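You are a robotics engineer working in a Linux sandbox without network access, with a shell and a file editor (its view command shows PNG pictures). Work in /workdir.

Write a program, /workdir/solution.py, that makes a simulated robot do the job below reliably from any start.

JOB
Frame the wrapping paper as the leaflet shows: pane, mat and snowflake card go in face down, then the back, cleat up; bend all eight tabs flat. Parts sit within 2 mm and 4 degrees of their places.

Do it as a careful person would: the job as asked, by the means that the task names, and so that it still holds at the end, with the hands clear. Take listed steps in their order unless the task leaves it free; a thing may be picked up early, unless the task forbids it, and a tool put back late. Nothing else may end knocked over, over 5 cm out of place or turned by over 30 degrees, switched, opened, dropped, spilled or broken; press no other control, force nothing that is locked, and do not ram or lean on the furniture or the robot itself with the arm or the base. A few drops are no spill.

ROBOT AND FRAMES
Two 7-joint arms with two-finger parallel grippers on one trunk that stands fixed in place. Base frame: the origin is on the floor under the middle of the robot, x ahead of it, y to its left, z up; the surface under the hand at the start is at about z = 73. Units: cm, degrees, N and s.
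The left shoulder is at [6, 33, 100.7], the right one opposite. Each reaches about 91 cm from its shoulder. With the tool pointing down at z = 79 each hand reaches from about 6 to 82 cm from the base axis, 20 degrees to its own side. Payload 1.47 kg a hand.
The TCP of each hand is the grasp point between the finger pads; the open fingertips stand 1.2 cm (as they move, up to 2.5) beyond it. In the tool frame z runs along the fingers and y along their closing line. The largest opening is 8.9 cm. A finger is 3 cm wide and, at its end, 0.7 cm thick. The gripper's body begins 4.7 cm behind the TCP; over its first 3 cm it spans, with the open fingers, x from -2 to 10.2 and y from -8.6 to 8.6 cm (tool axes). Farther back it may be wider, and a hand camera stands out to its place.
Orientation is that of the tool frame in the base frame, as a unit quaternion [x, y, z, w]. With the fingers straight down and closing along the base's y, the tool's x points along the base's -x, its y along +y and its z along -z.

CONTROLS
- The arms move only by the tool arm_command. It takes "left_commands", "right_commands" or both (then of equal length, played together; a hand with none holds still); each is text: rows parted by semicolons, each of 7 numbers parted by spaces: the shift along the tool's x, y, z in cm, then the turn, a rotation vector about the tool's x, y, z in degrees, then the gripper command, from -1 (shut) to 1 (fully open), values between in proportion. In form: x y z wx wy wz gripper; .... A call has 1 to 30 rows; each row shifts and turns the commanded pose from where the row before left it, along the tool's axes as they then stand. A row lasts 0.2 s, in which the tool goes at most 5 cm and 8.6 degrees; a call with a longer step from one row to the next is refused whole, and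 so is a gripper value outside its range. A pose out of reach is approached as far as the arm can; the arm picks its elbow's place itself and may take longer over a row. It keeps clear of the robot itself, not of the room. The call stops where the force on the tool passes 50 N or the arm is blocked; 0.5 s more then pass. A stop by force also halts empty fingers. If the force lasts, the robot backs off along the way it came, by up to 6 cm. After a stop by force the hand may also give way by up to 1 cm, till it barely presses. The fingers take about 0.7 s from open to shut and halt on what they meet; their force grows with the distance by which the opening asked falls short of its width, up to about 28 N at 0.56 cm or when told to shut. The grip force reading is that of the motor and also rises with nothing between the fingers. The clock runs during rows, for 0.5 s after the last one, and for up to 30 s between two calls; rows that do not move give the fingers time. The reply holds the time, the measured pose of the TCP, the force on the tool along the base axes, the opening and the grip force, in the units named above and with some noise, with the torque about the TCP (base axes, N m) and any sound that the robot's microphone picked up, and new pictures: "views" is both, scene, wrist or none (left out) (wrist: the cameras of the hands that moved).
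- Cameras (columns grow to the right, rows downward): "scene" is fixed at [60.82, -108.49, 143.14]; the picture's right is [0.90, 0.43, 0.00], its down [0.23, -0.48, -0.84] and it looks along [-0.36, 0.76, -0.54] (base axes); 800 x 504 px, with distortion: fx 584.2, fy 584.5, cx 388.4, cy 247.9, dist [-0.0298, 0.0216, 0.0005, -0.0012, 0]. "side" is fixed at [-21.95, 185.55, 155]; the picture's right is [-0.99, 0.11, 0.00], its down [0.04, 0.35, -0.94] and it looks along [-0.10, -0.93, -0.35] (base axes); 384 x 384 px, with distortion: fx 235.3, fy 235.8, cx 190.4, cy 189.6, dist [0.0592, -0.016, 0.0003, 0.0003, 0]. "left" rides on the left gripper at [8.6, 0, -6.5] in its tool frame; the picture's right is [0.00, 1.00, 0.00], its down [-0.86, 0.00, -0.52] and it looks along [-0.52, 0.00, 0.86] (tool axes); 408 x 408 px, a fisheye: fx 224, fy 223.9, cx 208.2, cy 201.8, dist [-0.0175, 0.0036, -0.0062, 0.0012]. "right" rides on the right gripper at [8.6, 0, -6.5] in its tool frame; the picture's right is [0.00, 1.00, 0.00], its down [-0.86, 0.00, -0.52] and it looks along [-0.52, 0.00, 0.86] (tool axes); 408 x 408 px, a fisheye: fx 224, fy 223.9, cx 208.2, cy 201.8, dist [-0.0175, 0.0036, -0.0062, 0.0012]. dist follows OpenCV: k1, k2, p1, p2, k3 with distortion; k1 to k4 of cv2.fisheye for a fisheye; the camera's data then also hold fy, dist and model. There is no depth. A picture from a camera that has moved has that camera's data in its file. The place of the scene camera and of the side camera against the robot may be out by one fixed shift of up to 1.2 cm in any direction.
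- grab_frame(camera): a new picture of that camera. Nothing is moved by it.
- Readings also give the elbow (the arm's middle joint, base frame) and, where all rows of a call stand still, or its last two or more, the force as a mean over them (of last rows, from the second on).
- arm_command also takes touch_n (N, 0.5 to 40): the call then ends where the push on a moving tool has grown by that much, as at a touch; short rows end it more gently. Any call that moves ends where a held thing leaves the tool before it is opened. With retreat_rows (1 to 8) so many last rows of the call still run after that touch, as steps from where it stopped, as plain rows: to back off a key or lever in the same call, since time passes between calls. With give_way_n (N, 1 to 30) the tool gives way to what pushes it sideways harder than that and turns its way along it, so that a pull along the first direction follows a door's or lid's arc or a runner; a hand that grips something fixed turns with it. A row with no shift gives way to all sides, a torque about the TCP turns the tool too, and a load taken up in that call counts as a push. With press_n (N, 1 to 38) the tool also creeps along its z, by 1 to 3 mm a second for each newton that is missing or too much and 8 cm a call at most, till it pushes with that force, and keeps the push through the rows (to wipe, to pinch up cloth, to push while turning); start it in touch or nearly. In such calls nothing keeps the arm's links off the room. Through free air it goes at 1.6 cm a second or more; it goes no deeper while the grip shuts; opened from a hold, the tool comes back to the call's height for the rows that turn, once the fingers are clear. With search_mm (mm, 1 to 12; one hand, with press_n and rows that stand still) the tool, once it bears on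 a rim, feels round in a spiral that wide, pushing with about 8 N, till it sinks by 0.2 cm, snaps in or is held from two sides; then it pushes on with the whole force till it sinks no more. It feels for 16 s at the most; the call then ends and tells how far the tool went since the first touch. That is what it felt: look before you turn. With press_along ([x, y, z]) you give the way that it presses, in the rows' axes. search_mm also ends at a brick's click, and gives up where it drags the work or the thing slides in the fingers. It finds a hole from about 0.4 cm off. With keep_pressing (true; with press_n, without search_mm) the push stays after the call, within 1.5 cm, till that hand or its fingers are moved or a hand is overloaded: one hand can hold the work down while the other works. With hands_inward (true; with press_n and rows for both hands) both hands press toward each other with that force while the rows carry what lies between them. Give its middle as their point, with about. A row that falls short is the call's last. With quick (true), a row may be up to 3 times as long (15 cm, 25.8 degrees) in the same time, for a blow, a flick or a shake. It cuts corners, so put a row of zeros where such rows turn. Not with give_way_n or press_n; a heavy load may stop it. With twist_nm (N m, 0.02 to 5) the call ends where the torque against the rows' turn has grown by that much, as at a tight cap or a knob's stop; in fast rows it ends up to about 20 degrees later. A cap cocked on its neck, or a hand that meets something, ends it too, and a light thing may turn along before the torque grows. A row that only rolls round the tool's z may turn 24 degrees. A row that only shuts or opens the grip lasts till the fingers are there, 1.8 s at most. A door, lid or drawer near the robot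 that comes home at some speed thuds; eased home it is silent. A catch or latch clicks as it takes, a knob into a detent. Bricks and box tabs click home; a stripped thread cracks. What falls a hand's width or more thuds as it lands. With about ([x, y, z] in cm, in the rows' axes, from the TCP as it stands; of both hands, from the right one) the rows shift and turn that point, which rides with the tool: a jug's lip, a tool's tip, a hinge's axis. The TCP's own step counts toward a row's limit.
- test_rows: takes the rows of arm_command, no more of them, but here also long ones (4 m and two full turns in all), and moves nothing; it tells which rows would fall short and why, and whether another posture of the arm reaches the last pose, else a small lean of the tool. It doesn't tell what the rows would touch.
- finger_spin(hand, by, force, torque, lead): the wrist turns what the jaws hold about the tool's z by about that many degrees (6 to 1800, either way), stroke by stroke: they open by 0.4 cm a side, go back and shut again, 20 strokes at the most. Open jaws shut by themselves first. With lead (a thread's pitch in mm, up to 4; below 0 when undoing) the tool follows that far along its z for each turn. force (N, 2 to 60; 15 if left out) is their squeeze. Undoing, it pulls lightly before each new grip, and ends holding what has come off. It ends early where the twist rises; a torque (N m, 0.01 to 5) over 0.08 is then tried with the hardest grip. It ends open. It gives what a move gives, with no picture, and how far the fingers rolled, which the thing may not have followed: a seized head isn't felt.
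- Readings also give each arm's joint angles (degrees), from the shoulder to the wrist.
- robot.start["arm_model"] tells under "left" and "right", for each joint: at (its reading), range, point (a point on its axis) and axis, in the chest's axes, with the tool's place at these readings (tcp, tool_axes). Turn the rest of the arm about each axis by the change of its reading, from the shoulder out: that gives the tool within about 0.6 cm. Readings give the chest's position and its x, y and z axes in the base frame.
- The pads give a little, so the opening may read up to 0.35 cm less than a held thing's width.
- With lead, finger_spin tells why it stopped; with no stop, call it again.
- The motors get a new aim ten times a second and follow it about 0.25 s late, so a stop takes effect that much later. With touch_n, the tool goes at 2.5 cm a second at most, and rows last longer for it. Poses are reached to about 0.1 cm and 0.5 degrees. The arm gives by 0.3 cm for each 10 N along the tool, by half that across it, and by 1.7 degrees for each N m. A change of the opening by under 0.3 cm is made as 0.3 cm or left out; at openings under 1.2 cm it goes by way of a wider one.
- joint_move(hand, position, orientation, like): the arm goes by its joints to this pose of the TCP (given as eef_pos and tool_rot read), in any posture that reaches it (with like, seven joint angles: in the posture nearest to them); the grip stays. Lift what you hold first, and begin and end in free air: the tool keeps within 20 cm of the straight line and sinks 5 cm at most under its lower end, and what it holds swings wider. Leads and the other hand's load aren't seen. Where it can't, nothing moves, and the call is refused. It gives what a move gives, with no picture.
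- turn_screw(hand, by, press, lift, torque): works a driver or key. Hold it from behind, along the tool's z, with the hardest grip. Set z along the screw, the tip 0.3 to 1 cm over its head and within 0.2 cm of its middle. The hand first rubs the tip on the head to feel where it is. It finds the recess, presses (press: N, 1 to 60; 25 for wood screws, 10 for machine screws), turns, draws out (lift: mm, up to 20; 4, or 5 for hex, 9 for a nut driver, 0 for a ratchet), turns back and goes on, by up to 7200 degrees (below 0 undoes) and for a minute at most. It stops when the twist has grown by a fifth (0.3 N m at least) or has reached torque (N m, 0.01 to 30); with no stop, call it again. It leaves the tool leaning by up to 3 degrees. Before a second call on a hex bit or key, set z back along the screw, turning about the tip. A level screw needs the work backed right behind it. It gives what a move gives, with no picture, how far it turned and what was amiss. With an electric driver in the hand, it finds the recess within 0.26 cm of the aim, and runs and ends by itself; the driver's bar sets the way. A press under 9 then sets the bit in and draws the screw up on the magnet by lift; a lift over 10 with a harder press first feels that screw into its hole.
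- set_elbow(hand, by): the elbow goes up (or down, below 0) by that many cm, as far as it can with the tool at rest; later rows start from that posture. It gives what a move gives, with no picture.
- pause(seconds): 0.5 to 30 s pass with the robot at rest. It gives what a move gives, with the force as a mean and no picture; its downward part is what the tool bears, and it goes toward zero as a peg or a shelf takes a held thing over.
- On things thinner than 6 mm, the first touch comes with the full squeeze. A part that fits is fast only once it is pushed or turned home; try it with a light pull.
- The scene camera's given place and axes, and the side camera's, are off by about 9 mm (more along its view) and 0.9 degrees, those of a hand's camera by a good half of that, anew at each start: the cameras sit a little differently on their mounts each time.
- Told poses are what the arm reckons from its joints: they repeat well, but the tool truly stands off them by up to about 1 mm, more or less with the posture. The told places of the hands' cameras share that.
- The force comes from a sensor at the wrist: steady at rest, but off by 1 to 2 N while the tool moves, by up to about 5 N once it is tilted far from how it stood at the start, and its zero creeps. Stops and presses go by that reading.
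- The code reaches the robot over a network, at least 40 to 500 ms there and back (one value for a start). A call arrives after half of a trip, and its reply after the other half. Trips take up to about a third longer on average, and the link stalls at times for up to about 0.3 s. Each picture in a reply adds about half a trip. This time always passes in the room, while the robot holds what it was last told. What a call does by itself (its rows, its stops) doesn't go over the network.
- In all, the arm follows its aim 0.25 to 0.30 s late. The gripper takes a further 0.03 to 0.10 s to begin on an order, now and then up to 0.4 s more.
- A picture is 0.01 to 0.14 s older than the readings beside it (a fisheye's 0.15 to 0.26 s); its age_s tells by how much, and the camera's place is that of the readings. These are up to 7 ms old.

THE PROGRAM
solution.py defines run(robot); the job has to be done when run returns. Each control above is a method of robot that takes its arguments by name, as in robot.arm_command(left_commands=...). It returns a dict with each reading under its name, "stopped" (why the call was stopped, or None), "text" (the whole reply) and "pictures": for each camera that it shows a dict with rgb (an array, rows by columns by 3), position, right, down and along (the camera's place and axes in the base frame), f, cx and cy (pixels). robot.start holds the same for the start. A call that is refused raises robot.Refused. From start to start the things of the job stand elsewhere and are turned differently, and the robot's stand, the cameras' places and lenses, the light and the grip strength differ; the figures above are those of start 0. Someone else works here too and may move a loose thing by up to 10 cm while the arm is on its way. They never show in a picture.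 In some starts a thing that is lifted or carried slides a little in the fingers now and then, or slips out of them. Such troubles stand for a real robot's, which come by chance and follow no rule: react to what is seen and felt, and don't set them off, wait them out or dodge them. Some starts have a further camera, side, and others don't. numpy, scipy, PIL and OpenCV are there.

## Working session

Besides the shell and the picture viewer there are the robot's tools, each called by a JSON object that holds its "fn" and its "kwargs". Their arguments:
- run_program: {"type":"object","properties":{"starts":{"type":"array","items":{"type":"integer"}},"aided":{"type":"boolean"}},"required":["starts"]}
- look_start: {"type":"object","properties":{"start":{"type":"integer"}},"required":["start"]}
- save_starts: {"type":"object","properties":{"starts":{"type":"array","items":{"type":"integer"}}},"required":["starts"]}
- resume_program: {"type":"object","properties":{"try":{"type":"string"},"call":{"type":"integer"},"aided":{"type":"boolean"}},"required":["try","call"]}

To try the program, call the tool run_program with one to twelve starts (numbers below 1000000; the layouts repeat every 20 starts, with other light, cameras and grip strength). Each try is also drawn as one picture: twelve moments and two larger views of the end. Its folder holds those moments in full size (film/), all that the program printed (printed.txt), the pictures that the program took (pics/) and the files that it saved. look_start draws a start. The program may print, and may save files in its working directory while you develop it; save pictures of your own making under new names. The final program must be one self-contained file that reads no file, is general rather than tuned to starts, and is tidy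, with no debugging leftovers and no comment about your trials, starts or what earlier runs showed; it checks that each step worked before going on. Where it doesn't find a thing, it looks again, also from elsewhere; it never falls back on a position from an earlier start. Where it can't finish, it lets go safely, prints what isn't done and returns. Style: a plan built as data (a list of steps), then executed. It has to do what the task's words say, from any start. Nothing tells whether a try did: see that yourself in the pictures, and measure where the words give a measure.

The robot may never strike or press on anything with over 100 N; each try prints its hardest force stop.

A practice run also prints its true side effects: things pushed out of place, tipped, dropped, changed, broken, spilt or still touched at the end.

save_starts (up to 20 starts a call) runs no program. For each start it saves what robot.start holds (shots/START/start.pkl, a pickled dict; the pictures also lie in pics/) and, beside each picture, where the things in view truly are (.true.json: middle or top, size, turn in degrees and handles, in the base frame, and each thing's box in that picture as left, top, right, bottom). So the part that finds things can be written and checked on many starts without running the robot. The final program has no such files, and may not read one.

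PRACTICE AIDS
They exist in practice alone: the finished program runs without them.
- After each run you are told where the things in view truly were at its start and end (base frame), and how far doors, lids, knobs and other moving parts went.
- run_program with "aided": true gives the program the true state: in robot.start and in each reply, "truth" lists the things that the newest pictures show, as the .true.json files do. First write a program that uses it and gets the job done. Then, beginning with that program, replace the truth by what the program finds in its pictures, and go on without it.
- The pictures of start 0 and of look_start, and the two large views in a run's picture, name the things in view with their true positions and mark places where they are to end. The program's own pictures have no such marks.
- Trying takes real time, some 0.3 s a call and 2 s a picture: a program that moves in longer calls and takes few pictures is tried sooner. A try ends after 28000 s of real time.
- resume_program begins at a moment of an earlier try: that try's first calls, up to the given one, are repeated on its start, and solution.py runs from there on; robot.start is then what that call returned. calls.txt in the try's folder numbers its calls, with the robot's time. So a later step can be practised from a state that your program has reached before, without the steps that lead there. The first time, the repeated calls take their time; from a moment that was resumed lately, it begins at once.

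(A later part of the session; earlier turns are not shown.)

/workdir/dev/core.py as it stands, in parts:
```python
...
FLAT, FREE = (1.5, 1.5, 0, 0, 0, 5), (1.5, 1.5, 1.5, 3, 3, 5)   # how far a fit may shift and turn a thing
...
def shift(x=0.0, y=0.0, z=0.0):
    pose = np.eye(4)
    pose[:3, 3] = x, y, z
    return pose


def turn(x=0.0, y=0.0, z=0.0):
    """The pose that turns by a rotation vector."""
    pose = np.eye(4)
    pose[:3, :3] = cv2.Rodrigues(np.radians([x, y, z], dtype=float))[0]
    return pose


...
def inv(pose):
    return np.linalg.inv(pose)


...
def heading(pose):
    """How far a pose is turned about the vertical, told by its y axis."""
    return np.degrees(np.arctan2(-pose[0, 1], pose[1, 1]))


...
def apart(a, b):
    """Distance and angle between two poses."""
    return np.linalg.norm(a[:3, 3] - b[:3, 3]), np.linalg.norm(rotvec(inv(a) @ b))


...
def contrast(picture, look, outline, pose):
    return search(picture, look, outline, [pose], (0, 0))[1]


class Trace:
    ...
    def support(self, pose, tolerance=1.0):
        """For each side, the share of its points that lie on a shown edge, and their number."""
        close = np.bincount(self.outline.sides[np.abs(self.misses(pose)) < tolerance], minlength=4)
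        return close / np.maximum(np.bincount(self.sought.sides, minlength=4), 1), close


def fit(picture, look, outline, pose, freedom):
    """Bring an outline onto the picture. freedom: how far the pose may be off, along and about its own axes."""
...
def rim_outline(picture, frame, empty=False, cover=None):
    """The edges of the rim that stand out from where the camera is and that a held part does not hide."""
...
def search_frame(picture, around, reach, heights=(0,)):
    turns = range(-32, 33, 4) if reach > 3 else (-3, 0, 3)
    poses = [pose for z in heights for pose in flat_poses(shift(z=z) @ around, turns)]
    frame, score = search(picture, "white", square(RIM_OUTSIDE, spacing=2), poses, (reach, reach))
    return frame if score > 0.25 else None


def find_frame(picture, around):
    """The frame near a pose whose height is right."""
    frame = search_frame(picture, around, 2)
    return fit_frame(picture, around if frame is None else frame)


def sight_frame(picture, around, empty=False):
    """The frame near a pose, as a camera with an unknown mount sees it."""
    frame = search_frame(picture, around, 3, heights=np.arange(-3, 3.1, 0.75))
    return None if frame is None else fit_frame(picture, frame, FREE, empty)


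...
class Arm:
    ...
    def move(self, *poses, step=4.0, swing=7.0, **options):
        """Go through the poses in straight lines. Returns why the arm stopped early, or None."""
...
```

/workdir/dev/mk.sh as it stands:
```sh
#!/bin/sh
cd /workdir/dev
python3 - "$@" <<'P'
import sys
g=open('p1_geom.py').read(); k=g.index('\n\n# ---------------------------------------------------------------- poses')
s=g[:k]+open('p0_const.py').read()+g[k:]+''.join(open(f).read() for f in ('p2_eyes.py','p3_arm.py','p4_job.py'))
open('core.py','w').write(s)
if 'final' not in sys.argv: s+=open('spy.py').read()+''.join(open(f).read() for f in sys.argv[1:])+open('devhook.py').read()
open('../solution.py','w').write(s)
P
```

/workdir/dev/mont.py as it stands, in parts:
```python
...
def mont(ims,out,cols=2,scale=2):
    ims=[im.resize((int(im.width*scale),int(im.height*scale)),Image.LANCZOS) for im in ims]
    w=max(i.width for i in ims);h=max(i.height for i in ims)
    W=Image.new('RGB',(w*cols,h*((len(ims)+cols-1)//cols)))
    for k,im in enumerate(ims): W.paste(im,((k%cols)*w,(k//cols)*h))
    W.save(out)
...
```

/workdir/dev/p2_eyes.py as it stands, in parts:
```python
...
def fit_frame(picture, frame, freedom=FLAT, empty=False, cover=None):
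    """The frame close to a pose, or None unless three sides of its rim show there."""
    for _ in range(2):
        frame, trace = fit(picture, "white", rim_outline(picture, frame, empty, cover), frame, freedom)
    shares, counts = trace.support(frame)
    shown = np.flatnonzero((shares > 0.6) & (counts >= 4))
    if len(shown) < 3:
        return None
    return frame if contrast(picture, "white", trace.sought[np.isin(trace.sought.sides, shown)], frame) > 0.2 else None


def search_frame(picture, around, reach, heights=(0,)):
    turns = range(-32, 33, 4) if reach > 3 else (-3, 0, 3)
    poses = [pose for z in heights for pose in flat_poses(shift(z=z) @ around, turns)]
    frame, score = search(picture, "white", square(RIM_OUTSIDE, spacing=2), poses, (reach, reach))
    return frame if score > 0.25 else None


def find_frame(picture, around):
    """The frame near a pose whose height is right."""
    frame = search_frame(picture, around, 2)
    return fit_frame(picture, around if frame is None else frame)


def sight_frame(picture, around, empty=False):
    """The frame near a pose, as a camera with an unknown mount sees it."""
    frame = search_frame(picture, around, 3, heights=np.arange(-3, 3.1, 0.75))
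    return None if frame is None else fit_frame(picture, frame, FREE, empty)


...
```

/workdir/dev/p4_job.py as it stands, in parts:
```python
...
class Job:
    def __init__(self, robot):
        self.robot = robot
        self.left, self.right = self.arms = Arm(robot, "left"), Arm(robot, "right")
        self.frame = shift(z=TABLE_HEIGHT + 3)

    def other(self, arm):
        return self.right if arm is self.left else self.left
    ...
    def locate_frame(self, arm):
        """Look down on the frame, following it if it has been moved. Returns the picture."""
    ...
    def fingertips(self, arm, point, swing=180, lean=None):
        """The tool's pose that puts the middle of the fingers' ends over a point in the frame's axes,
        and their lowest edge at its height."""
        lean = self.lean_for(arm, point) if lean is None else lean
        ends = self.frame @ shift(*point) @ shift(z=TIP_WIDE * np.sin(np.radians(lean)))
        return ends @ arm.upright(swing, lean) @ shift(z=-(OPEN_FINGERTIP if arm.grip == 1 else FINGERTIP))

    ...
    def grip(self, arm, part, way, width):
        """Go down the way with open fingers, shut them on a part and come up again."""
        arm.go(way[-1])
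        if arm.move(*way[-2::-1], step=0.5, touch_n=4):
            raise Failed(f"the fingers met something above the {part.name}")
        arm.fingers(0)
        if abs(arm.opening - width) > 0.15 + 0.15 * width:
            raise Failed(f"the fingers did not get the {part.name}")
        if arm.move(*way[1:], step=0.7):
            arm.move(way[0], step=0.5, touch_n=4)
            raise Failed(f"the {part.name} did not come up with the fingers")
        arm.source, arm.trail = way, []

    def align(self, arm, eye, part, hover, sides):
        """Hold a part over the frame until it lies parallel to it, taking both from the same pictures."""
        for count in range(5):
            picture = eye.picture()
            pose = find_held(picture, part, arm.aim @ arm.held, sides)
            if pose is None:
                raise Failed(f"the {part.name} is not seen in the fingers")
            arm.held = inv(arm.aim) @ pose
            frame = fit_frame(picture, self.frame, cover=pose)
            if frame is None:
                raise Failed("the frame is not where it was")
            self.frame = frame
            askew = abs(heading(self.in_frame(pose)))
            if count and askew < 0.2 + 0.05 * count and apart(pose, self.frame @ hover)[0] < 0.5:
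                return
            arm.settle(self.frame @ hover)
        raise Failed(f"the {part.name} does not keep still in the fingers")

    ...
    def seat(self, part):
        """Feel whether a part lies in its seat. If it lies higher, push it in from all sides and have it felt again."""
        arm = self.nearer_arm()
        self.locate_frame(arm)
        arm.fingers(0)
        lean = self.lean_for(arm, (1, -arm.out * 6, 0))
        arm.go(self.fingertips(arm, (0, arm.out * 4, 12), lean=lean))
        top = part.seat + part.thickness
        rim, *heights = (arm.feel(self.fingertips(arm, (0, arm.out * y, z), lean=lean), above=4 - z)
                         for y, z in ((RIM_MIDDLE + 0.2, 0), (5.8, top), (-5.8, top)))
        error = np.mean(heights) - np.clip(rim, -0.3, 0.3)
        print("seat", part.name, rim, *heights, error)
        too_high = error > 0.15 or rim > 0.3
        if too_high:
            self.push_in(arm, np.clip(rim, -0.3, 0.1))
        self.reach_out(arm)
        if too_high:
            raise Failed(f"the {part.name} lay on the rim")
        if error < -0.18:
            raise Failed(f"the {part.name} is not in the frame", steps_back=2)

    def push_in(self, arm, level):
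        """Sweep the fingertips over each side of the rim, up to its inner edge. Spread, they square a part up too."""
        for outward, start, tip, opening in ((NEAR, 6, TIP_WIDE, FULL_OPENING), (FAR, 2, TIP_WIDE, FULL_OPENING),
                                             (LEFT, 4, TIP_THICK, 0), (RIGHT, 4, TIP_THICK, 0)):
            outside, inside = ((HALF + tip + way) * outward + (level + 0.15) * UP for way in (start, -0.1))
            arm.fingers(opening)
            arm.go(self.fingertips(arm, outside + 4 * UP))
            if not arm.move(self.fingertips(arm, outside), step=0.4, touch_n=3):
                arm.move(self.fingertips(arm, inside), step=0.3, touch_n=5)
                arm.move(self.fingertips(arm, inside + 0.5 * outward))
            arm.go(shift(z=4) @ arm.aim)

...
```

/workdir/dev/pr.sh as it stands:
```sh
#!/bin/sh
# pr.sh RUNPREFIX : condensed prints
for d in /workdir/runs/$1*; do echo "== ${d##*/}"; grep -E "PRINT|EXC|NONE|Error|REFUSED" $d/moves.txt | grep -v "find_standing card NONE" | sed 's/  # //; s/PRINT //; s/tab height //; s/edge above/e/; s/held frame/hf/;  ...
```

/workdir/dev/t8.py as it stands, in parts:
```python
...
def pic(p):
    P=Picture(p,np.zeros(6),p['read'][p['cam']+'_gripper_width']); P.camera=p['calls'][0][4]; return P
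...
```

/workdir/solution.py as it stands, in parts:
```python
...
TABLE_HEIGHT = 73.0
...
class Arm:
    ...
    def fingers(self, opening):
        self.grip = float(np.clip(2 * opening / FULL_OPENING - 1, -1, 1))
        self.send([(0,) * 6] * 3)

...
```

```bash
cd /workdir/dev && ./pr.sh 025 110 | cut -c1-1800; cat mont.py | head -30; grep -n "PRINT\|PIC" ../runs/025_start54/moves.txt | sed -n 38,70p | cut -c1-120
```

```text
== 025_start40
INJECT drop pane|find_held pane NONE|Could not lay the pane in, face down: the pane is not seen in the fingers|seat pane -0.02 1.10 1.11 1.13|Could not seat the pane: the pane lay on the rim|seat pane -0.04 -0.04 -0.07 -0.02|Could not take the mat: the mat did not come up with the fingers|INJECT moved mat|fit_frame frame NONE|Could not lay the mat in, face down: the frame is not where it was|search_frame frame NONE|fit_frame frame NONE|e -0.01|seat mat -0.02 -0.06 -0.08 -0.05|INJECT slide card|e 0.13|seat card 1.68 1.67 0.09 0.58|Could not seat the card: the card lay on the rim|seat card 0.00 -0.07 -0.09 -0.08|INJECT drop back|find_held back NONE|Could not lay the back in, cleat up: the back is not seen in the fingers|seat back 1.54 2.60 -0.38 0.81|Could not seat the back: the back lay on the rim|seat back -0.02 -0.10 -0.10 -0.08|hold -2.30 0.70 28.90|hf True|level -0.08|0.05|0.03|0.07|0.07|hold -1.20 0.00 27.40|hf True|level -0.04|0.05|0.04|0.04|0.06|DONE|
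== 025_start54
Could not lay the pane in, face down: the pane does not keep still in the fingers|INJECT slide pane|e 0.01|seat pane -0.01 -0.02 -0.03 -0.02|INJECT slide mat|e 0.68|Could not lay the mat in, face down: the mat did not go into the frame|e 0.05|seat mat 0.00 -0.04 -0.03 -0.03|INJECT drop card|find_held card NONE|Could not lay the card in, face down: the card is not seen in the fingers|search_frame frame NONE|fit_frame frame NONE|fit_frame frame NONE|fit_frame frame NONE|fit_frame frame NONE|fit_frame frame NONE|Could not seat the card: the frame is nowhere in sight|fit_frame frame NONE|fit_frame frame NONE|fit_frame frame NONE|fit_frame frame NONE|fit_frame frame NONE|Could not seat the card: the frame is nowhere in sight|search_frame frame NONE|fit_frame frame NONE|fit_frame frame NONE|fit_frame frame NONE|fit_frame frame NONE|fit_frame frame NONE|Could not seat the card: the frame is nowhere in sight|fit_frame frame NONE|fit_frame frame NONE|fit_frame frame NONE|fit_frame frame NONE|fit_frame frame NONE|Could not seat the card: the frame is nowhere in sight|Not done: seat the card; take the back; lay the back in, cleat up; seat the back; bend the right tabs flat; be|
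import sys,pickle,glob
from PIL import Image, ImageDraw
def mont(ims,out,cols=2,scale=2):
    ims=[im.resize((int(im.width*scale),int(im.height*scale)),Image.LANCZOS) for im in ims]
    w=max(i.width for i in ims);h=max(i.height for i in ims)
    W=Image.new('RGB',(w*cols,h*((len(ims)+cols-1)//cols)))
    for k,im in enumerate(ims): W.paste(im,((k%cols)*w,(k//cols)*h))
    W.save(out)
if __name__=='__main__':
    run=glob.glob(f'/workdir/runs/{sys.argv[1]}*')[0]
    L=pickle.load(open(run+'/shots.pkl','rb'))
    idx=[int(i) for i in sys.argv[2].split(',')] if sys.argv[2]!='all' else range(len(L))
    ims=[]
    for i in idx:
        im=Image.fromarray(L[i]['rgb']); ImageDraw.Draw(im).text((2,2),f"{i} {L[i]['tag']}",fill=(255,255,0)); ims.append(im)
    mont(ims,'/workdir/v/m.png',int(sys.argv[3]),float(sys.argv[4]))
289:  # PRINT edge above 0.05
303:203 PIC 30 left 
317:  # PRINT seat mat 0.00 -0.04 -0.03 -0.03
324:220 PIC 31 right 
329:223 PIC 32 right 
334:226 PIC 33 right 
348:  # PRINT INJECT drop card
351:240 PIC 34 left 
353:  # PRINT Could not lay the card in, face down: the card is not seen in the fingers
370:254 PIC 35 left 
377:258 PIC 36 left 
382:261 PIC 37 left 
388:264 PIC 38 left 
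393:267 PIC 39 left 
399:270 PIC 40 left 
404:273 PIC 41 left 
410:276 PIC 42 left 
415:279 PIC 43 left 
418:  # PRINT Could not seat the card: the frame is nowhere in sight
433:291 PIC 44 left 
440:295 PIC 45 left 
445:298 PIC 46 left 
451:301 PIC 47 left 
456:304 PIC 48 left 
462:307 PIC 49 left 
467:310 PIC 50 left 
473:313 PIC 51 left 
478:316 PIC 52 left 
481:  # PRINT Could not seat the card: the frame is nowhere in sight
496:328 PIC 53 left 
503:332 PIC 54 left 
508:335 PIC 55 left 
514:338 PIC 56 left 
```

```bash
cd /workdir/dev && grep -n -B22 -A6 "did not come up" ../runs/025_start40/moves.txt | cut -c1-200; echo; grep -n -B32 "does not keep still" ../runs/025_start54/moves.txt | grep -E "find_held|fit_frame|PRINT" | cut -c1-200; python3 mont.py 025_start54 35,36,37,38 4 1
```

```text
203-146 t257.3 arm_c r [52.58, 2.91, 77.47] F[-0.4, 0.2, 0.4] w0.0 q[45, 36, -8, 98, 7, 44, 32] stopped in row 26 (right hand): the force on the tool changed by as much as was asked; the 
204-147 t258.6 arm_c r [52.46, 2.86, 82.61] F[-0.4, 0.2, -0.1] w0.0 q[45, 31, -9, 98, 6, 50, 33]  
205-  # PRINT seat pane -0.04 -0.04 -0.07 -0.02
206-148 t259.4 arm_c r [52.47, 2.84, 84.06] F[-0.3, -0.2, -0.5] w0.0 q[45, 30, -9, 97, 6, 52, 33]  
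207-149 t261.5 arm_c r [46.85, -16.93, 100.73] F[-0.1, 0.2, -0.5] w0.0 q[45, -18, -19, 131, -15, 52, 34]  
208-150 t264.7 joint r [37.95, -34.02, 105.98] F[-0.3, -0.3, -0.4] w0.0 q[17, -32, -14, 130, -7, 81, -83]  
209-151 t265.9 arm_c l [36.42, 25.64, 98.5] F[0.4, -0.1, -0.2] w8.88 q[22, -34, -16, 145, 6, 66, -83]  
210-152 t267.1 pause l [36.44, 25.66, 98.52] F[0.3, 0.1, 0.0] w8.88 q[22, -35, -16, 145, 6, 66, -83]  
211-152 t267.1 pause r [37.97, -34.01, 105.97] F[-0.2, -0.1, -0.1] w0.0 q[17, -32, -14, 130, -7, 81, -83]  
212-153 PIC 17 left 
213-  # find_standing mat [60.54, 20.05, 81.45] h2.80 true [60.3, 20.0, 81.5] y-90.0 t98 0.1s
214-154 t268.9 arm_c l [49.59, 25.65, 96.91] F[0.0, 0.2, 0.0] w8.88 q[25, -6, -22, 124, 14, 61, -93]  
215-155 t270.1 pause l [49.53, 25.62, 96.91] F[0.1, 0.1, 0.0] w8.88 q[25, -6, -22, 124, 14, 61, -93]  
216-155 t270.1 pause r [37.97, -34.01, 105.97] F[0.0, -0.1, -0.1] w0.0 q[17, -32, -14, 130, -7, 81, -83]  
217-156 PIC 18 left 
218-  # find_standing mat [60.34, 20.15, 81.29] h0.05 true [60.3, 20.0, 81.5] y-90.0 t98 0.0s
219-157 t271.8 arm_c l [49.53, 25.62, 96.91] F[0.0, 0.0, -0.2] w6.99 q[25, -6, -22, 124, 14, 61, -93]  
220-158 t273.8 arm_c l [58.54, 20.13, 93.19] F[0.0, 0.2, -0.4] w6.99 q[30, 13, -17, 107, 4, 56, -79]  
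221-159 t277.3 arm_c l [60.53, 20.14, 89.18] F[-0.2, -0.1, 0.0] w6.99 q[26, 24, -16, 96, 8, 63, -82]  
222-160 t279.2 arm_c l [60.52, 20.14, 89.17] F[-0.1, -0.1, -0.2] w0.27 q[26, 25, -16, 96, 8, 63, -82]  
223-161 t281.2 arm_c l [59.17, 20.05, 92.17] F[-0.1, 0.1, -0.3] w0.0 q[28, 16, -16, 104, 5, 58, -80] stopped in row 7 (left hand): the held thing left the tool; the commanded pose is now the  
224-162 t283.4 arm_c l [60.19, 20.15, 89.85] F[-1.1, -0.1, 0.5] w0.0 q[26, 23, -15, 98, 7, 62, -81] stopped in row 7 (left hand): the force on the tool changed by as much as was asked; the c 
225:  # PRINT Could not take the mat: the mat did not come up with the fingers
226-163 t284.5 pause l [60.19, 20.13, 89.85] F[-0.4, -0.1, -0.3] w0.0 q[26, 23, -15, 98, 7, 62, -81]  
227-163 t284.5 pause r [37.97, -34.01, 105.97] F[-0.4, 0.2, -0.1] w0.0 q[17, -32, -14, 130, -7, 81, -83]  
228-164 t285.6 pause l [60.19, 20.13, 89.85] F[-0.5, -0.1, 0.0] w0.0 q[26, 23, -15, 98, 7, 62, -81]  
229-164 t285.6 pause r [37.97, -34.01, 105.97] F[-0.3, 0.2, -0.2] w0.0 q[17, -32, -14, 130, -7, 81, -83]  
230-165 t287.1 arm_c l [60.27, 20.11, 95.93] F[0.1, 0.0, 0.0] w0.0 q[26, 20, -15, 92, 6, 71, -80]  
231-166 t288.9 arm_c l [60.27, 20.1, 95.91] F[0.2, -0.1, -0.4] w8.88 q[26, 20, -15, 92, 6, 71, -80]  

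113-  # find_held pane [44.62, 6.93, 82.47] h-0.33 true [44.7, 7.0, 82.4] y-90.0 t23 0.0s
114-  # fit_frame frame [47.34, 6.99, 76.21] h-0.02 true [47.4, 7.0, 75.0] y-90.0 t0 0.0s
120-  # find_held pane [44.69, 7.01, 81.24] h0.23 true [44.7, 7.1, 81.2] y-90.0 t22 0.0s
121-  # fit_frame frame [47.33, 6.98, 76.21] h-0.03 true [47.4, 7.0, 75.0] y-90.0 t0 0.0s
127-  # find_held pane [44.71, 6.93, 81.21] h-0.40 true [44.8, 7.0, 81.1] y-90.0 t23 0.0s
128-  # fit_frame frame [47.33, 6.99, 76.21] h-0.03 true [47.4, 7.0, 75.0] y-90.0 t0 0.0s
134-  # find_held pane [44.75, 7.08, 81.23] h0.44 true [44.8, 7.1, 81.2] y-90.0 t22 0.0s
135-  # fit_frame frame [47.33, 6.99, 76.21] h-0.05 true [47.4, 7.0, 75.0] y-90.0 t0 0.0s
141-  # find_held pane [44.69, 6.88, 81.22] h-0.46 true [44.7, 6.9, 81.2] y-90.0 t22 0.0s
142-  # fit_frame frame [47.33, 6.98, 76.21] h-0.02 true [47.4, 7.0, 75.0] y-90.0 t0 0.0s
145:  # PRINT Could not lay the pane in, face down: the pane does not keep still in the fingers
```

View /workdir/v/m.png

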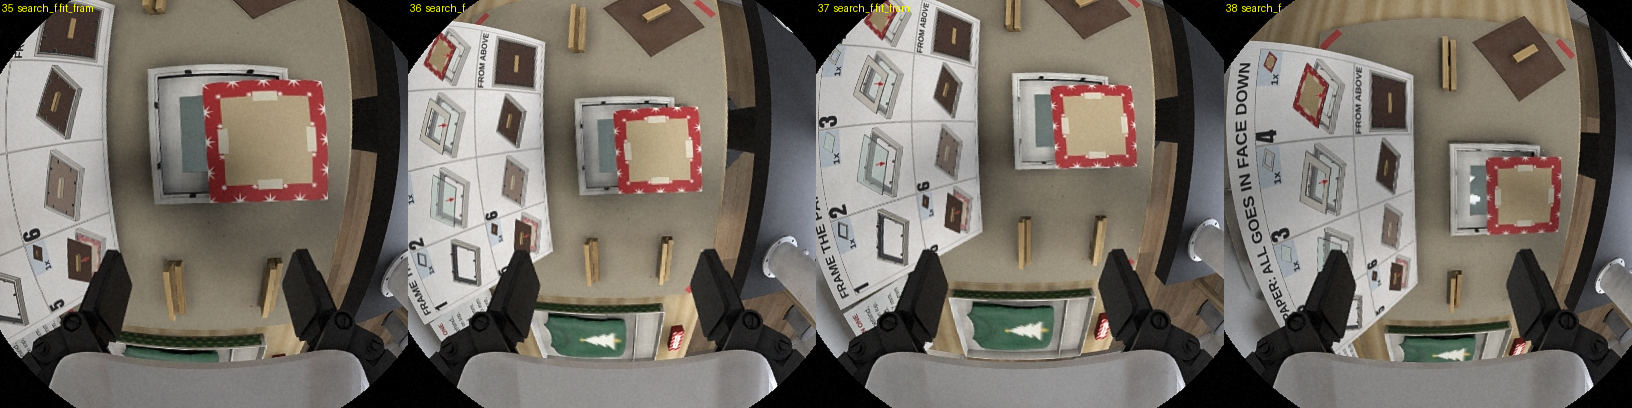

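```bash
cd /workdir/dev && cat > t20.py <<'P'
import pickle,glob,sys,numpy as np
from core import *
for run in sorted(glob.glob('/workdir/runs/02[0-9]_*')):
    try: L=pickle.load(open(run+'/shots.pkl','rb'))
    except Exception: continue
    out=[];last=None
    for d in L:
        c=[c for c in d.get('calls',[]) if c[0]=='find_held' and c[3] is not None]
        f=[c for c in d.get('calls',[]) if c[0]=='fit_frame' and c[3] is not None]
        if not c or not f: continue
        name=c[0][1][0]; side=d['cam'] if name=='back' else ('left' if d['cam']=='right' else 'right')
        T=shift(*d['read'][side+'_eef_pos']); T[:3,:3]=Rotation.from_quat(d['read'][side+'_tool_rot']).as_matrix()
        held=inv(T)@c[0][3]
        if name!=last: h0=held; out.append('| '+name[0])
        last=name
        out.append(f"{heading(inv(f[0][3])@c[0][3]):.2f}({heading(inv(h0)@held):.2f})")
    print(run[-14:],' '.join(out))
P
python3 t20.py
```

```text
/020_start1210 | p 0.13(-0.00) 0.17(0.21) | m 0.31(0.00) 0.31(0.13) -0.12(0.10) | c -0.20(0.00) 0.11(0.13) | b -0.16(-0.00) 0.13(-0.06)
020_start20014 | p 0.24(-0.00) -0.03(0.08) | m -0.17(-0.00) -0.09(0.07) | c 0.19(-0.00) 0.15(0.02) | b -0.22(-0.00) 0.25(0.02) -0.18(-0.07)
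s/020_start316 | p -0.12(0.00) 0.10(0.19) | m 0.17(-0.00) 0.28(0.06) -0.02(-0.03) | c -0.15(0.00) 0.15(0.05) | b 0.09(0.00) 0.09(0.05)
/020_start4419 | p -0.06(-0.00) 0.03(0.07) | m 0.16(0.00) 0.16(-0.08) | c 0.36(0.00) -0.17(-0.07) | b 0.04(0.00) 0.35(0.15) -0.18(0.13)
/020_start5312 | p 0.32(-0.00) -0.05(0.13) | m -0.05(-0.00) 0.37(0.01) 0.09(0.04) | c -0.32(-0.00) 0.16(0.08) | b -0.27(-0.00) -0.04(-0.02)
/020_start7713 | p -0.11(-0.00) 0.17(0.27) | m 0.19(0.00) 0.24(0.08) | c -0.05(-0.00) 0.44(0.05) -0.28(-0.15) | b 0.10(0.00) 0.10(0.03)
020_start99918 | p -0.14(0.00) 0.32(0.22) -0.02(0.13) | m -0.16(-0.00) 0.13(0.03) | c -0.09(-0.00) 0.10(0.05) | b -0.24(0.00) 0.24(0.03)
021_start99918 
022_start99918 
ns/023_start31 
ns/024_start40 | m 0.21(0.00) -0.03(-0.10) | c -0.55(-0.00) -0.01(0.09)
ns/024_start54 | p -0.31(-0.00) 0.03(-0.07) | m 0.03(-0.00) 0.16(0.07) 2.89(0.14) 0.40(0.07) -0.12(0.02)
ns/025_start40 | m 0.27(-0.00) 0.32(0.03) -0.27(0.10) | c -0.39(-0.00) -0.15(-0.06)
ns/025_start54 | p -0.31(0.00) 0.26(0.19) -0.37(0.00) 0.49(0.19) -0.44(0.03) 0.41(0.11) 0.11(0.19) | m -0.60(-0.00) 0.08(-0.02) 3.35(0.06) 0.15(0.13)
```

```bash
cd /workdir/dev && python3 - <<'P'
s=open('p4_job.py').read()
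s=s.replace("askew < 0.2 + 0.05 * count","askew < 0.15 + 0.1 * count")
s=s.replace('''        if arm.move(*way[1:], step=0.7):
            arm.move(way[0], step=0.5, touch_n=4)
            raise''','''        if arm.move(*way[1:], step=0.7):
            if arm.opening > 0.1:
                arm.move(way[0], step=0.5, touch_n=4)
            raise''')
open('p4_job.py','w').write(s)
s=open('p2_eyes.py').read()
s=s.replace('''    """The frame close to a pose, or None unless three sides of its rim show there."""''','''    """The frame close to a pose, or None unless two sides of its rim and part of a third show there."""''')
s=s.replace('''    shown = np.flatnonzero((shares > 0.6) & (counts >= 4))
    if len(shown) < 3:
''','''    shown = np.flatnonzero((shares > 0.3) & (counts >= 4))
    if len(shown) < 3 or np.sum(shares[shown] > 0.6) < 2:
''')
open('p2_eyes.py','w').write(s)
P
./mk.sh e11.py; cat t8.py | head -20; cat t16.py
```

```text
import pickle,glob,sys
from core import *
from PIL import Image,ImageDraw
from mont import mont
PARTS={p.name:p for p in (PANE,MAT,CARD,BACK)}
def pic(p):
    P=Picture(p,np.zeros(6),p['read'][p['cam']+'_gripper_width']); P.camera=p['calls'][0][4]; return P
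if __name__=='__main__':
  ims=[]
  for run in sorted(glob.glob('../runs/01[78]*')):
    for i,p in enumerate(pickle.load(open(run+'/shots.pkl','rb'))):
        for fn,a,k,r,cam in p.get('calls',[]):
            if fn=='find_held' and a[0]=='back':
                picture=pic(p); part=BACK; expected,sides=a[1:]
                marks = square(HALF, part.thickness / 2, spacing=1.2, sides=sides)
                marks = marks[~np.isnan(picture.values(part.back, picture.pixels(apply(expected, marks.points))))]
                pose, score = search(picture, part.back, marks, flat_poses(expected, range(-15, 16, 3)), (2, 2), 0.4)
                s=(inv(expected)@pose)
                pose, trace = fit(picture, part.back, square(HALF, part.thickness / 2, sides=sides), pose,(1, 1, 0.05, 0.5, 0.5, 5))
                e=inv(expected)@pose
from t8 import *
import core,time
sc=[]; real=core.search
def spy(*a,**k):
    r=real(*a,**k); sc.append(round(float(r[1]),2)); return r
core.search=spy
A=[];B=[]
for run in sorted(glob.glob('../runs/01[5789]*')):
    for i,p in enumerate(pickle.load(open(run+'/shots.pkl','rb'))):
        c=p.get('calls',[])
        if c and c[0][0]=='search_frame':
            a=c[0][1]; P=pic(p); del sc[:]
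            if a[1]==24: t=time.time(); r=search_frame(P,a[0],24,heights=(-2,-.7,.7,2)); A.append((sc[0],round(float(apart(r,c[0][3])[0]),1))); T=time.time()-t
            if a[1]==3: r=sight_frame(P,a[0],empty=True); B.append((sc[0],r is not None,run[-8:],i))
print(sorted(A)[:5],max(a[1] for a in A),T); print(len(B),sorted(B)[:4],[b for b in B if not b[1]])
```

```bash
cd /workdir/dev && cat > t21.py <<'P'
from t8 import *
import core
L=pickle.load(open('../runs/025_start54/shots.pkl','rb'))
for i in (35,37,38,44):
    p=L[i]; P=pic(p); a=p['calls'][0][1]
    fr=a[0]
    r=find_frame(P,fr) if a[1]==2 else sight_frame(P,fr)
    f,tr=fit(P,'white',rim_outline(P,fr),fr,FLAT)
    sh,c=tr.support(f); shown=np.flatnonzero((sh>0.3)&(c>=4))
    print(i,a[1],None if r is None else (r[:3,3].round(2),round(heading(r),2)),sh.round(2),c,contrast(P,'white',tr.sought[np.isin(tr.sought.sides,shown)],f))
# false positives: fit at wrong places
rng=np.random.default_rng(0); n=bad=0
for run in sorted(glob.glob('../runs/020*')):
    for p in pickle.load(open(run+'/shots.pkl','rb')):
        for fn,a,k,r,cam in p.get('calls',[]):
            if fn=='fit_frame' and r is not None and len(a)==1 and not k and rng.random()<0.7:
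                P=pic(p)
                for _ in range(6):
                    ang=rng.uniform(0,6.28); d=rng.uniform(0.8,10)
                    if rng.random()<.5: ang=rng.integers(4)*np.pi/2
                    q=find_frame(P,r@shift(d*np.cos(ang),d*np.sin(ang))@turn(z=rng.normal()*3)); n+=1
                    if q is not None and apart(q,r)[0]>0.15: bad+=1; print('FP',run[-6:],(inv(r)@q)[:2,3].round(2))
print(n,bad)
P
python3 t21.py
```

```text
35 2 (array([47.82,  6.92, 76.21]), np.float64(1.52)) [1.   0.54 0.08 1.  ] [65 35  5 65] 0.30425596
37 3 None [0.38 0.2  0.68 0.34] [25 13 44 22] 0.30618203Traceback (most recent call last):
  File "/workdir/dev/t21.py", line 10, in <module>
    print(i,a[1],None if r is None else (r[:3,3].round(2),round(heading(r),2)),sh.round(2),c,contrast(P,'white',tr.sought[np.isin(tr.sought.sides,shown)],f))
                                                                                             ~~~~~~~~^^^^^^^^^^^^^^^^^^^^^^^^^^^^^^^^^^^^^^^^^^^^^^^^^^^^^^^
  File "/workdir/dev/core.py", line 208, in contrast
    return search(picture, look, outline, [pose], (0, 0))[1]
           ~~~~~~^^^^^^^^^^^^^^^^^^^^^^^^^^^^^^^^^^^^^^^^
  File "/workdir/dev/core.py", line 201, in search
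    scores = by_side.min(axis=0) + by_side.mean(axis=0)
             ~~~~~~~~~~~^^^^^^^^
    return umr_minimum(a, axis, None, out, keepdims, initial, where)
ValueError: zero-size array to reduction operation minimum which has no identity
```

```bash
cd /workdir/dev && sed -i 's/for i in (35,37,38,44):/for i in (35,44):/' t21.py && python3 t21.py
```

```text
35 2 (array([47.82,  6.92, 76.21]), np.float64(1.52)) [1.   0.54 0.08 1.  ] [65 35  5 65] 0.30425596
44 2 (array([47.8 ,  6.91, 76.21]), np.float64(1.5)) [1.   0.58 0.09 1.  ] [65 38  6 65] 0.30539387
FP rt1210 [ 0.   -2.35]
FP t20014 [ 5.3 -0. ]
FP art316 [-3.26 -0.  ]
FP rt4419 [5.14 0.  ]
FP rt5312 [ 2.37 -0.  ]
FP rt5312 [-0.    3.38]
306 6
```

```bash
cd /workdir/dev && cat > t22.py <<'P'
from t8 import *
import core
rng=np.random.default_rng(0); n=bad=0
for run in sorted(glob.glob('../runs/020*')):
    for i,p in enumerate(pickle.load(open(run+'/shots.pkl','rb'))):
        for fn,a,k,r,cam in p.get('calls',[]):
            if fn=='fit_frame' and r is not None and len(a)==1 and not k and rng.random()<0.7:
                P=pic(p)
                for _ in range(6):
                    ang=rng.uniform(0,6.28); d=rng.uniform(0.8,10)
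                    if rng.random()<.5: ang=rng.integers(4)*np.pi/2
                    g=r@shift(d*np.cos(ang),d*np.sin(ang))@turn(z=rng.normal()*3)
                    q=find_frame(P,g); n+=1
                    if q is not None and apart(q,r)[0]>0.15:
                        bad+=1; f,tr=fit(P,'white',rim_outline(P,q),q,FLAT); sh,c=tr.support(f)
                        print('FP',run[-6:],i,(inv(r)@q)[:2,3].round(2),'search',search_frame(P,g,2) is not None,sh.round(2),c,[round(float(contrast(P,'white',tr.sought[tr.sought.sides==s],f)),2) for s in set(tr.sought.sides)])
print(n,bad)
P
python3 t22.py
```

```text
FP rt1210 16 [ 0.   -2.35] search True [0.88 0.71 0.88 0.08] [57 46 57  5] [0.7, 0.33, 0.66, 0.13]
FP t20014 16 [ 5.3 -0. ] search True [0.31 0.69 0.09 0.71] [20 45  6 46] [0.27, 0.5, 0.17, 0.54]
FP art316 28 [-3.26 -0.  ] search False [0.37 0.83 0.   0.83] [24 54  0 54] [0.4, 0.66, 0.01, 0.65]
FP rt4419 34 [5.14 0.  ] search False [0.52 0.71 0.06 0.71] [34 46  4 46] [0.31, 0.5, 0.04, 0.54]
FP rt5312 16 [ 2.37 -0.  ] search False [0.   0.92 0.88 0.94] [ 0 60 57 61] [-0.16, 0.69, -0.5, 0.72]
FP rt5312 29 [-0.    3.38] search False [0.82 0.   0.83 0.38] [53  0 54 25] [0.64, -0.03, 0.62, 0.35]
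306 6
```

```bash
cd /workdir/dev && python3 - <<'P'
s=open('p2_eyes.py').read()
old=s[s.index('def find_frame('):s.index('def sight_frame(')]
s=s.replace(old,'''def find_frame(picture, around):
    """The frame at a known height. Where a part hides too much of it for a search, it may still be in its old place."""
    guess = search_frame(picture, around, 11)
    frame = None if guess is None else fit_frame(picture, guess)
    return fit_frame(picture, around) if frame is None else frame


''')
open('p2_eyes.py','w').write(s)
P
./mk.sh e11.py; cat > t23.py <<'P'
from t8 import *
import core,time
rng=np.random.default_rng(0); n=bad=none=0; T=0
for run in sorted(glob.glob('../runs/02[045]*')):
    for i,p in enumerate(pickle.load(open(run+'/shots.pkl','rb'))):
        c=p.get('calls',[])
        if len(c)>=2 and c[0][0]=='search_frame' and c[0][1][1]==2 and c[1][0]=='fit_frame':
            P=pic(p); r=c[1][3]; exp=c[0][1][0]
            t=time.time(); q=find_frame(P,exp); T=time.time()-t
            if r is None or q is None or apart(q,r)[0]>0.05: print(run[-8:],i,'old',None if r is None else (r[:2,3].round(2),round(heading(r),1)),'new',None if q is None else (q[:2,3].round(2),round(heading(q),1)))
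            if r is None or '020' not in run: continue
            for _ in range(2):
                ang=rng.uniform(0,6.28); d=rng.uniform(0.8,10)
                if rng.random()<.6: ang=rng.integers(4)*np.pi/2
                q=find_frame(P,r@shift(d*np.cos(ang),d*np.sin(ang))@turn(z=rng.normal()*8)); n+=1
                if q is None: none+=1
                elif apart(q,r)[0]>0.15: bad+=1; print('FP',run[-6:],(inv(r)@q)[:2,3].round(2))
print(n,bad,none,T)
P
python3 t23.py
```

```text
_start40 41 old (array([52.64, -2.89]), np.float64(0.0)) new None
_start40 22 old None new (array([52.56, -2.86]), np.float64(0.1))
_start40 35 old (array([52.63, -2.85]), np.float64(0.0)) new None
_start54 35 old None new (array([47.82,  6.92]), np.float64(1.5))
_start54 44 old None new (array([47.8 ,  6.91]), np.float64(1.5))
_start54 53 old None new (array([47.79,  6.94]), np.float64(1.5))
_start54 62 old None new (array([47.81,  6.92]), np.float64(1.5))
112 0 0 0.25252389907836914
```

```bash
cd /workdir/dev && cat > t24.py <<'P'
from t8 import *
ims=[]
for run,i in (('024_start40',41),('025_start40',35),('024_start40',35),('025_start40',41)):
    p=pickle.load(open(f'../runs/{run}/shots.pkl','rb'))[i]; c=p.get('calls',[])
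    if len(c)<2 or c[0][0]!='search_frame': continue
    P=pic(p); exp=c[0][1][0]; r=c[1][3]
    g=search_frame(P,exp,11)
    print(run,i,'exp',exp[:2,3].round(2),round(heading(exp),1),'wide',None if g is None else (g[:2,3].round(2),round(heading(g),1)))
    for q in (g,exp,r):
        if q is None: continue
        f=q
        for _ in range(2): f,tr=fit(P,'white',rim_outline(P,f),f,FLAT)
        sh,cn=tr.support(f); print('  ',f[:2,3].round(2),sh.round(2),[round(float(contrast(P,'white',tr.sought[tr.sought.sides==s],f)),2) for s in set(tr.sought.sides)])
    ims.append(Image.fromarray(p['rgb']))
mont(ims,'/workdir/v/m.png',2,1.2)
P
python3 t24.py
```

```text
024_start40 41 exp [52.63 -2.88] 0.0 wide None
   [52.64 -2.89] [1.   1.   1.   0.51] [0.8, 0.8, 0.16, -0.22]
   [52.64 -2.89] [1.   1.   1.   0.51] [0.8, 0.8, 0.16, -0.22]
025_start40 35 exp [52.56 -2.8 ] 0.1 wide (array([52.56, -3.3 ]), np.float64(0.1))
   [52.63 -2.85] [1.   1.   1.   0.55] [0.8, 0.79, 0.13, -0.06]
   [52.63 -2.85] [1.   1.   1.   0.55] [0.8, 0.79, 0.13, -0.06]
   [52.63 -2.85] [1.   1.   1.   0.55] [0.8, 0.79, 0.13, -0.06]
025_start40 41 exp [52.43 -2.52] -0.7 wide (array([51.93, -2.02]), np.float64(-0.7))
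   [52.21 -2.28] [1. 1. 1. 1.] [0.8, 0.8, 0.79, 0.8]
   [52.21 -2.28] [1. 1. 1. 1.] [0.8, 0.8, 0.78, 0.8]
   [52.21 -2.28] [1. 1. 1. 1.] [0.8, 0.8, 0.79, 0.8]
```

View /workdir/v/m.png

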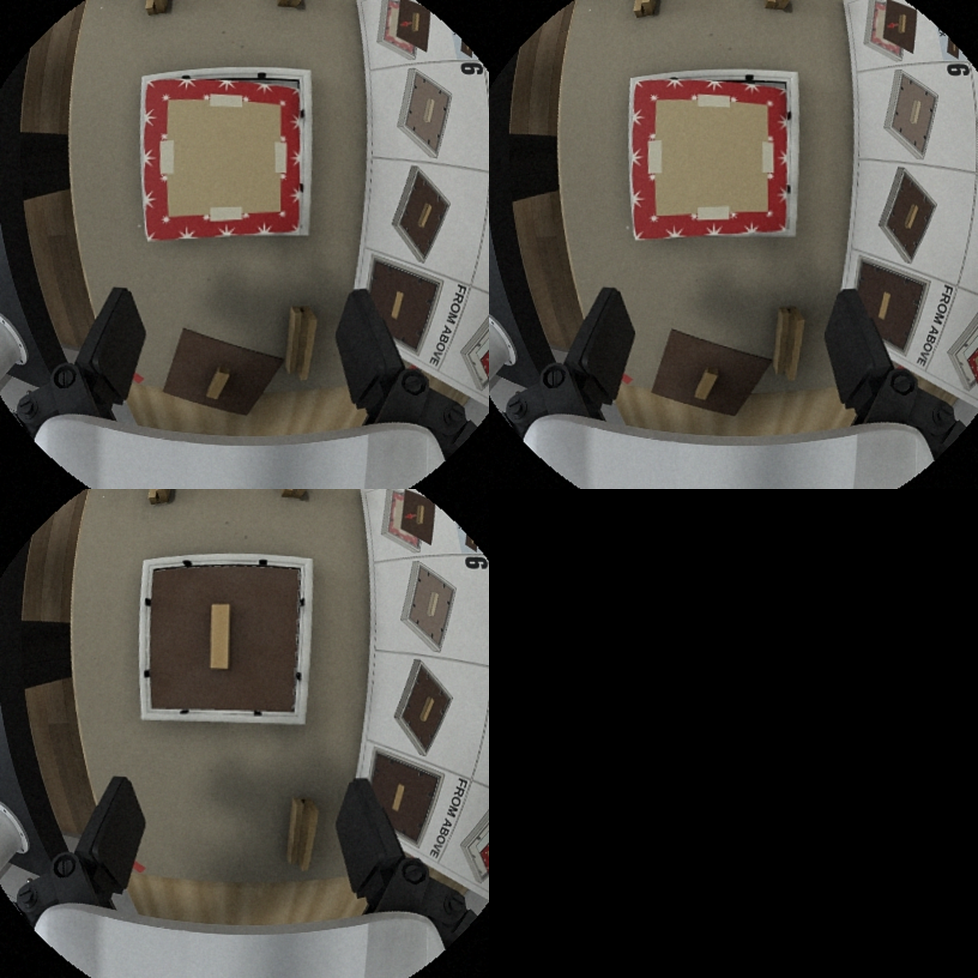

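```bash
cd /workdir/dev && python3 - <<'P'
s=open('p2_eyes.py').read()
old=s[s.index("    shown = np.flatnonzero((shares > 0.3)"):s.index('def search_frame(')]
s=s.replace(old,'''    shown, partly = (np.flatnonzero((shares > share) & (counts >= 4)) for share in (0.6, 0.35))
    if len(shown) < 2 or len(partly) < 3:
        return None
    clear = contrast(picture, "white", trace.sought[np.isin(trace.sought.sides, shown)], frame) > 0.2
    return frame if clear else None


''')
open('p2_eyes.py','w').write(s)
P
./mk.sh e11.py; python3 t23.py; python3 t16.py
```

```text
_start40 22 old None new (array([52.56, -2.86]), np.float64(0.1))
_start54 35 old None new (array([47.82,  6.92]), np.float64(1.5))
_start54 44 old None new (array([47.8 ,  6.91]), np.float64(1.5))
_start54 53 old None new (array([47.79,  6.94]), np.float64(1.5))
_start54 62 old None new (array([47.81,  6.92]), np.float64(1.5))
112 0 0 0.29192042350769043
[(0.69, 0.9), (0.74, 0.7), (0.74, 0.9), (0.74, 0.9), (0.75, 2.3)] 2.3 4.315380096435547
209 [(0.56, True, '_start51', 9), (0.56, True, '_start57', 4), (0.58, True, '_start23', 9), (0.58, True, '_start48', 4)] []
```

{"fn": "run_program", "kwargs": {"starts": [54], "aided": true}}

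```text
start 54: the program ran to its end; ended at 694 s after 402 calls; force stops 1, the hardest at 53 N; side effects: none; picture: runs/026_start54/film.png
truly, at the start (base frame, cm): clear pane middle [40.3, 30.0, 81.5], turned -90.0 degrees; green window mat middle [55.3, 30.0, 81.5], turned -90.0 degrees; snowflake paper card middle [57.3, -16.0, 81.5], turned -90.0 degrees; cleated frame back middle [41.9, -20.1, 74.7], turned 38.0 degrees; lower left white frame tab middle [43.8, 14.4, 76.7], turned to 95.0 degrees (shut 0.0, open 100.0); white picture frame middle [47.4, 7.0, 75.0], turned -90.0 degrees; picture project board middle [55.4, 7.0, 75.1], turned -90.0 degrees; picture leaflet middle [72.5, 7.0, 87.2], turned -90.0 degrees
truly, at the end (base frame, cm): clear pane middle [58.8, 7.2, 75.0], turned -94.0 degrees; green window mat middle [58.7, 7.3, 75.3], turned -94.0 degrees; snowflake paper card middle [55.7, 7.6, 77.0], turned -86.0 degrees; cleated frame back middle [41.9, -20.1, 74.7], turned 38.0 degrees; peppermint box middle [33.0, 58.0, 74.4], turned -180.0 degrees; shirt gift box middle [55.2, 56.5, 74.7], turned -90.0 degrees; upper left white frame tab middle [62.8, 14.5, 76.7], turned to 100.0 degrees (shut 0.0, open 100.0); folded green t-shirt middle [58.3, 56.6, 74.4], turned -90.0 degrees
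truly, parts that move: lower left white frame tab turns from 0 (shut) to 100 (open) degrees: 95 at the start, 95 to 95.7 on the way, 95.7 at the end; upper right white frame tab turns from 0 (shut) to 100 (open) degrees: 95 at the start, 95 to 95 on the way, 95 at the end; lower right white frame tab turns from 0 (shut) to 100 (open) degrees: 95 at the start, 95 to 95 on the way, 95 at the end; upper left white frame tab turns from 0 (shut) to 100 (open) degrees: 95 at the start, 95 to 100 on the way, 100 at the end; far left white frame tab turns from 0 (shut) to 100 (open) degrees: 95 at the start, 95 to 95 on the way, 95 at the end; far right white frame tab turns from 0 (shut) to 100 (open) degrees: 95 at the start, 95 to 95.7 on the way, 95.7 at the end; near left white frame tab turns from 0 (shut) to 100 (open) degrees: 95 at the start, 95 to 95 on the way, 95 at the end; near right white frame tab turns from 0 (shut) to 100 (open) degrees: 95 at the start, 95 to 95 on the way, 95 at the end
```

```bash
cd /workdir/dev; ./pr.sh 026 110 | cut -c1-1500; awk '/INJECT drop card/{f=1} f' ../runs/026_start54/moves.txt | grep -E "PIC|fit_frame|stopped|PRINT" | grep -v "changed by as much" | cut -c1-190 | head -30
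```

```text
== 026_start54
INJECT slide pane|e -0.02|seat pane -0.01 -0.03 -0.02 -0.02|INJECT slide mat|e 0.57|Could not lay the mat in, face down: the mat did not go into the frame|e -0.05|seat mat -0.03 -0.03 -0.04 -0.00|INJECT drop card|find_held card NONE|Could not lay the card in, face down: the card is not seen in the fingers|seat card 1.04 1.35 0.71 0.73|Could not seat the card: the card lay on the rim|seat card 0.40 1.20 0.90 0.75|Could not seat the card: the card lay on the rim|seat card 0.44 1.20 0.90 0.75|Could not seat the card: the card lay on the rim|seat card 0.39 1.19 0.93 0.76|Could not seat the card: the card lay on the rim|Not done: seat the card; take the back; lay the back in, cleat up; seat the back; bend the right tabs flat; be|
  # PRINT INJECT drop card
199 PIC 27 left 
  # PRINT Could not lay the card in, face down: the card is not seen in the fingers
213 PIC 28 left 
  # fit_frame frame [47.49, 6.78, 76.21] h2.90 true [47.6, 6.8, 75.0] y-87.0 t0 0.0s
  # PRINT seat card 1.04 1.35 0.71 0.73
  # PRINT Could not seat the card: the card lay on the rim
259 PIC 29 left 
  # fit_frame frame [51.06, 6.75, 76.21] h-4.49 true [51.1, 6.7, 75.0] y-95.0 t0 0.1s
  # PRINT seat card 0.40 1.20 0.90 0.75
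  # PRINT Could not seat the card: the card lay on the rim
305 PIC 30 left 
  # fit_frame frame [54.73, 6.62, 76.21] h-8.34 true [54.8, 6.6, 75.0] y-98.0 t0 0.1s
  # PRINT seat card 0.44 1.20 0.90 0.75
  # PRINT Could not seat the card: the card lay on the rim
351 PIC 31 left 
  # fit_frame frame [58.02, 7.26, 76.21] h-8.17 true [58.1, 7.2, 75.0] y-98.0 t0 0.1s
  # PRINT seat card 0.39 1.19 0.93 0.76
367 t640.7 arm_c l [46.07, 7.64, 76.75] F[-4.8, -1.1, 0.4] w8.92 q[46, 22, -13, 125, 8, 35, 18] stopped in row 1 (left hand): the force on the tool passed its limit at 53 N (the readings 
  # PRINT Could not seat the card: the card lay on the rim
  # PRINT Not done: seat the card; take the back; lay the back in, cleat up; seat the back; bend the right tabs flat; bend the left tabs flat
```

```bash
cd /workdir/dev && grep -E "^(36[3-9]|37[0-2]) " ../runs/026_start54/moves.txt | cut -c1-210; grep -E "^(36[5-8])[ .:]" ../runs/026_start54/calls.txt | cut -c1-260
```

```text
363 t631.8 arm_c l [57.06, 1.46, 82.51] F[0.4, 0.2, 0.0] w8.88 q[44, 34, -15, 93, 10, 52, 17]  
364 t633.9 arm_c l [44.0, 9.17, 81.72] F[0.2, 0.3, -0.1] w8.88 q[48, 10, -16, 132, 4, 38, 20]  
365 t636.7 arm_c l [43.92, 9.19, 77.66] F[0.5, 0.2, 0.1] w8.88 q[47, 15, -15, 133, 7, 31, 18]  
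366 t639.2 arm_c l [45.89, 8.9, 77.61] F[-0.4, 0.4, -0.3] w8.88 q[46, 18, -14, 129, 8, 33, 17] stopped in row 10 (left hand): the force on the tool changed by as much as was asked; the  
367 t640.7 arm_c l [46.07, 7.64, 76.75] F[-4.8, -1.1, 0.4] w8.92 q[46, 22, -13, 125, 8, 35, 18] stopped in row 1 (left hand): the force on the tool passed its limit at 53 N (the readings 
368 t641.5 arm_c l [46.05, 7.68, 80.8] F[0.1, 0.5, -0.3] w8.88 q[46, 16, -14, 124, 6, 41, 19]  
369 t642.7 arm_c l [46.06, 7.66, 80.89] F[0.4, 0.2, -0.4] w8.88 q[46, 16, -14, 124, 6, 41, 19]  
370 t644.5 arm_c l [68.18, 5.76, 81.93] F[-1.7, 1.5, 2.2] w8.88 q[32, 47, -12, 74, 9, 54, 10]  
371 t645.5 arm_c l [68.21, 5.68, 81.94] F[-1.2, 0.9, 1.0] w8.88 q[32, 47, -12, 74, 9, 54, 11] stopped in row 2 (left hand): the force on the tool changed by as much as was asked; the c 
372 t647.1 arm_c l [68.1, 5.77, 85.76] F[0.1, 0.2, -0.1] w8.88 q[32, 44, -12, 72, 9, 59, 11]  
365 636.7 s arm_command
366 639.2 s arm_command
367 640.7 s arm_command
368 641.5 s arm_command
```

```bash
cd /workdir/dev && cp p*.py old/ && python3 - <<'P'
import re
s=open('p4_job.py').read()
def rep(a,b):
    global s
    assert s.count(a)==1,(a,s.count(a)); s=s.replace(a,b)
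rep('''                arm.move(self.fingertips(arm, inside + 0.5 * outward))
''','''                arm.move(shift(*self.frame[:3, :3] @ (0.4 * outward)) @ arm.aim, step=0.4)
''')
rep('''        self.frame = shift(z=TABLE_HEIGHT + 3)
''','''        self.frame = shift(z=TABLE_HEIGHT + 3)
        self.frame_when_laid = {}
''')
rep('''        self.locate_frame(arm)
        arm.fingers(0)
        lean = self.lean_for''','''        self.locate_frame(arm)
        pushed_along = apart(self.frame_when_laid.setdefault(part, self.frame), self.frame)[0] > 2
        arm.fingers(0)
        lean = self.lean_for''')
rep('''        if too_high:
            self.push_in(''','''        if too_high and not pushed_along:
            self.push_in(''')
open('p4_dbg.txt','w').write(s)
s=re.sub(r'\n +print\("(edge above|back height|seat|hold|held frame|level|tab height)".*','',s)
open('p4_job.py','w').write(s)
P
./mk.sh final; grep -n "print(" ../solution.py; awk 'length>120{print FILENAME":"FNR": "length}' p*.py; python3 -m pyflakes ../solution.py 2>&1 | head
```

```text
951:            print(f"Could not {name}: {failure}")
958:        print("Not done: " + "; ".join(step[0] for step in PLAN[index:]))
960:        print("Done: all four parts lie in the frame and the eight tabs are flat.")
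p0_const.py:28: 122
p2_eyes.py:20: 158
p4_job.py:80: 129
p4_job.py:99: 123
p4_job.py:103: 123
p4_job.py:289: 123
p4_job.py:318: 128
python3.13: No module named pyflakes
```

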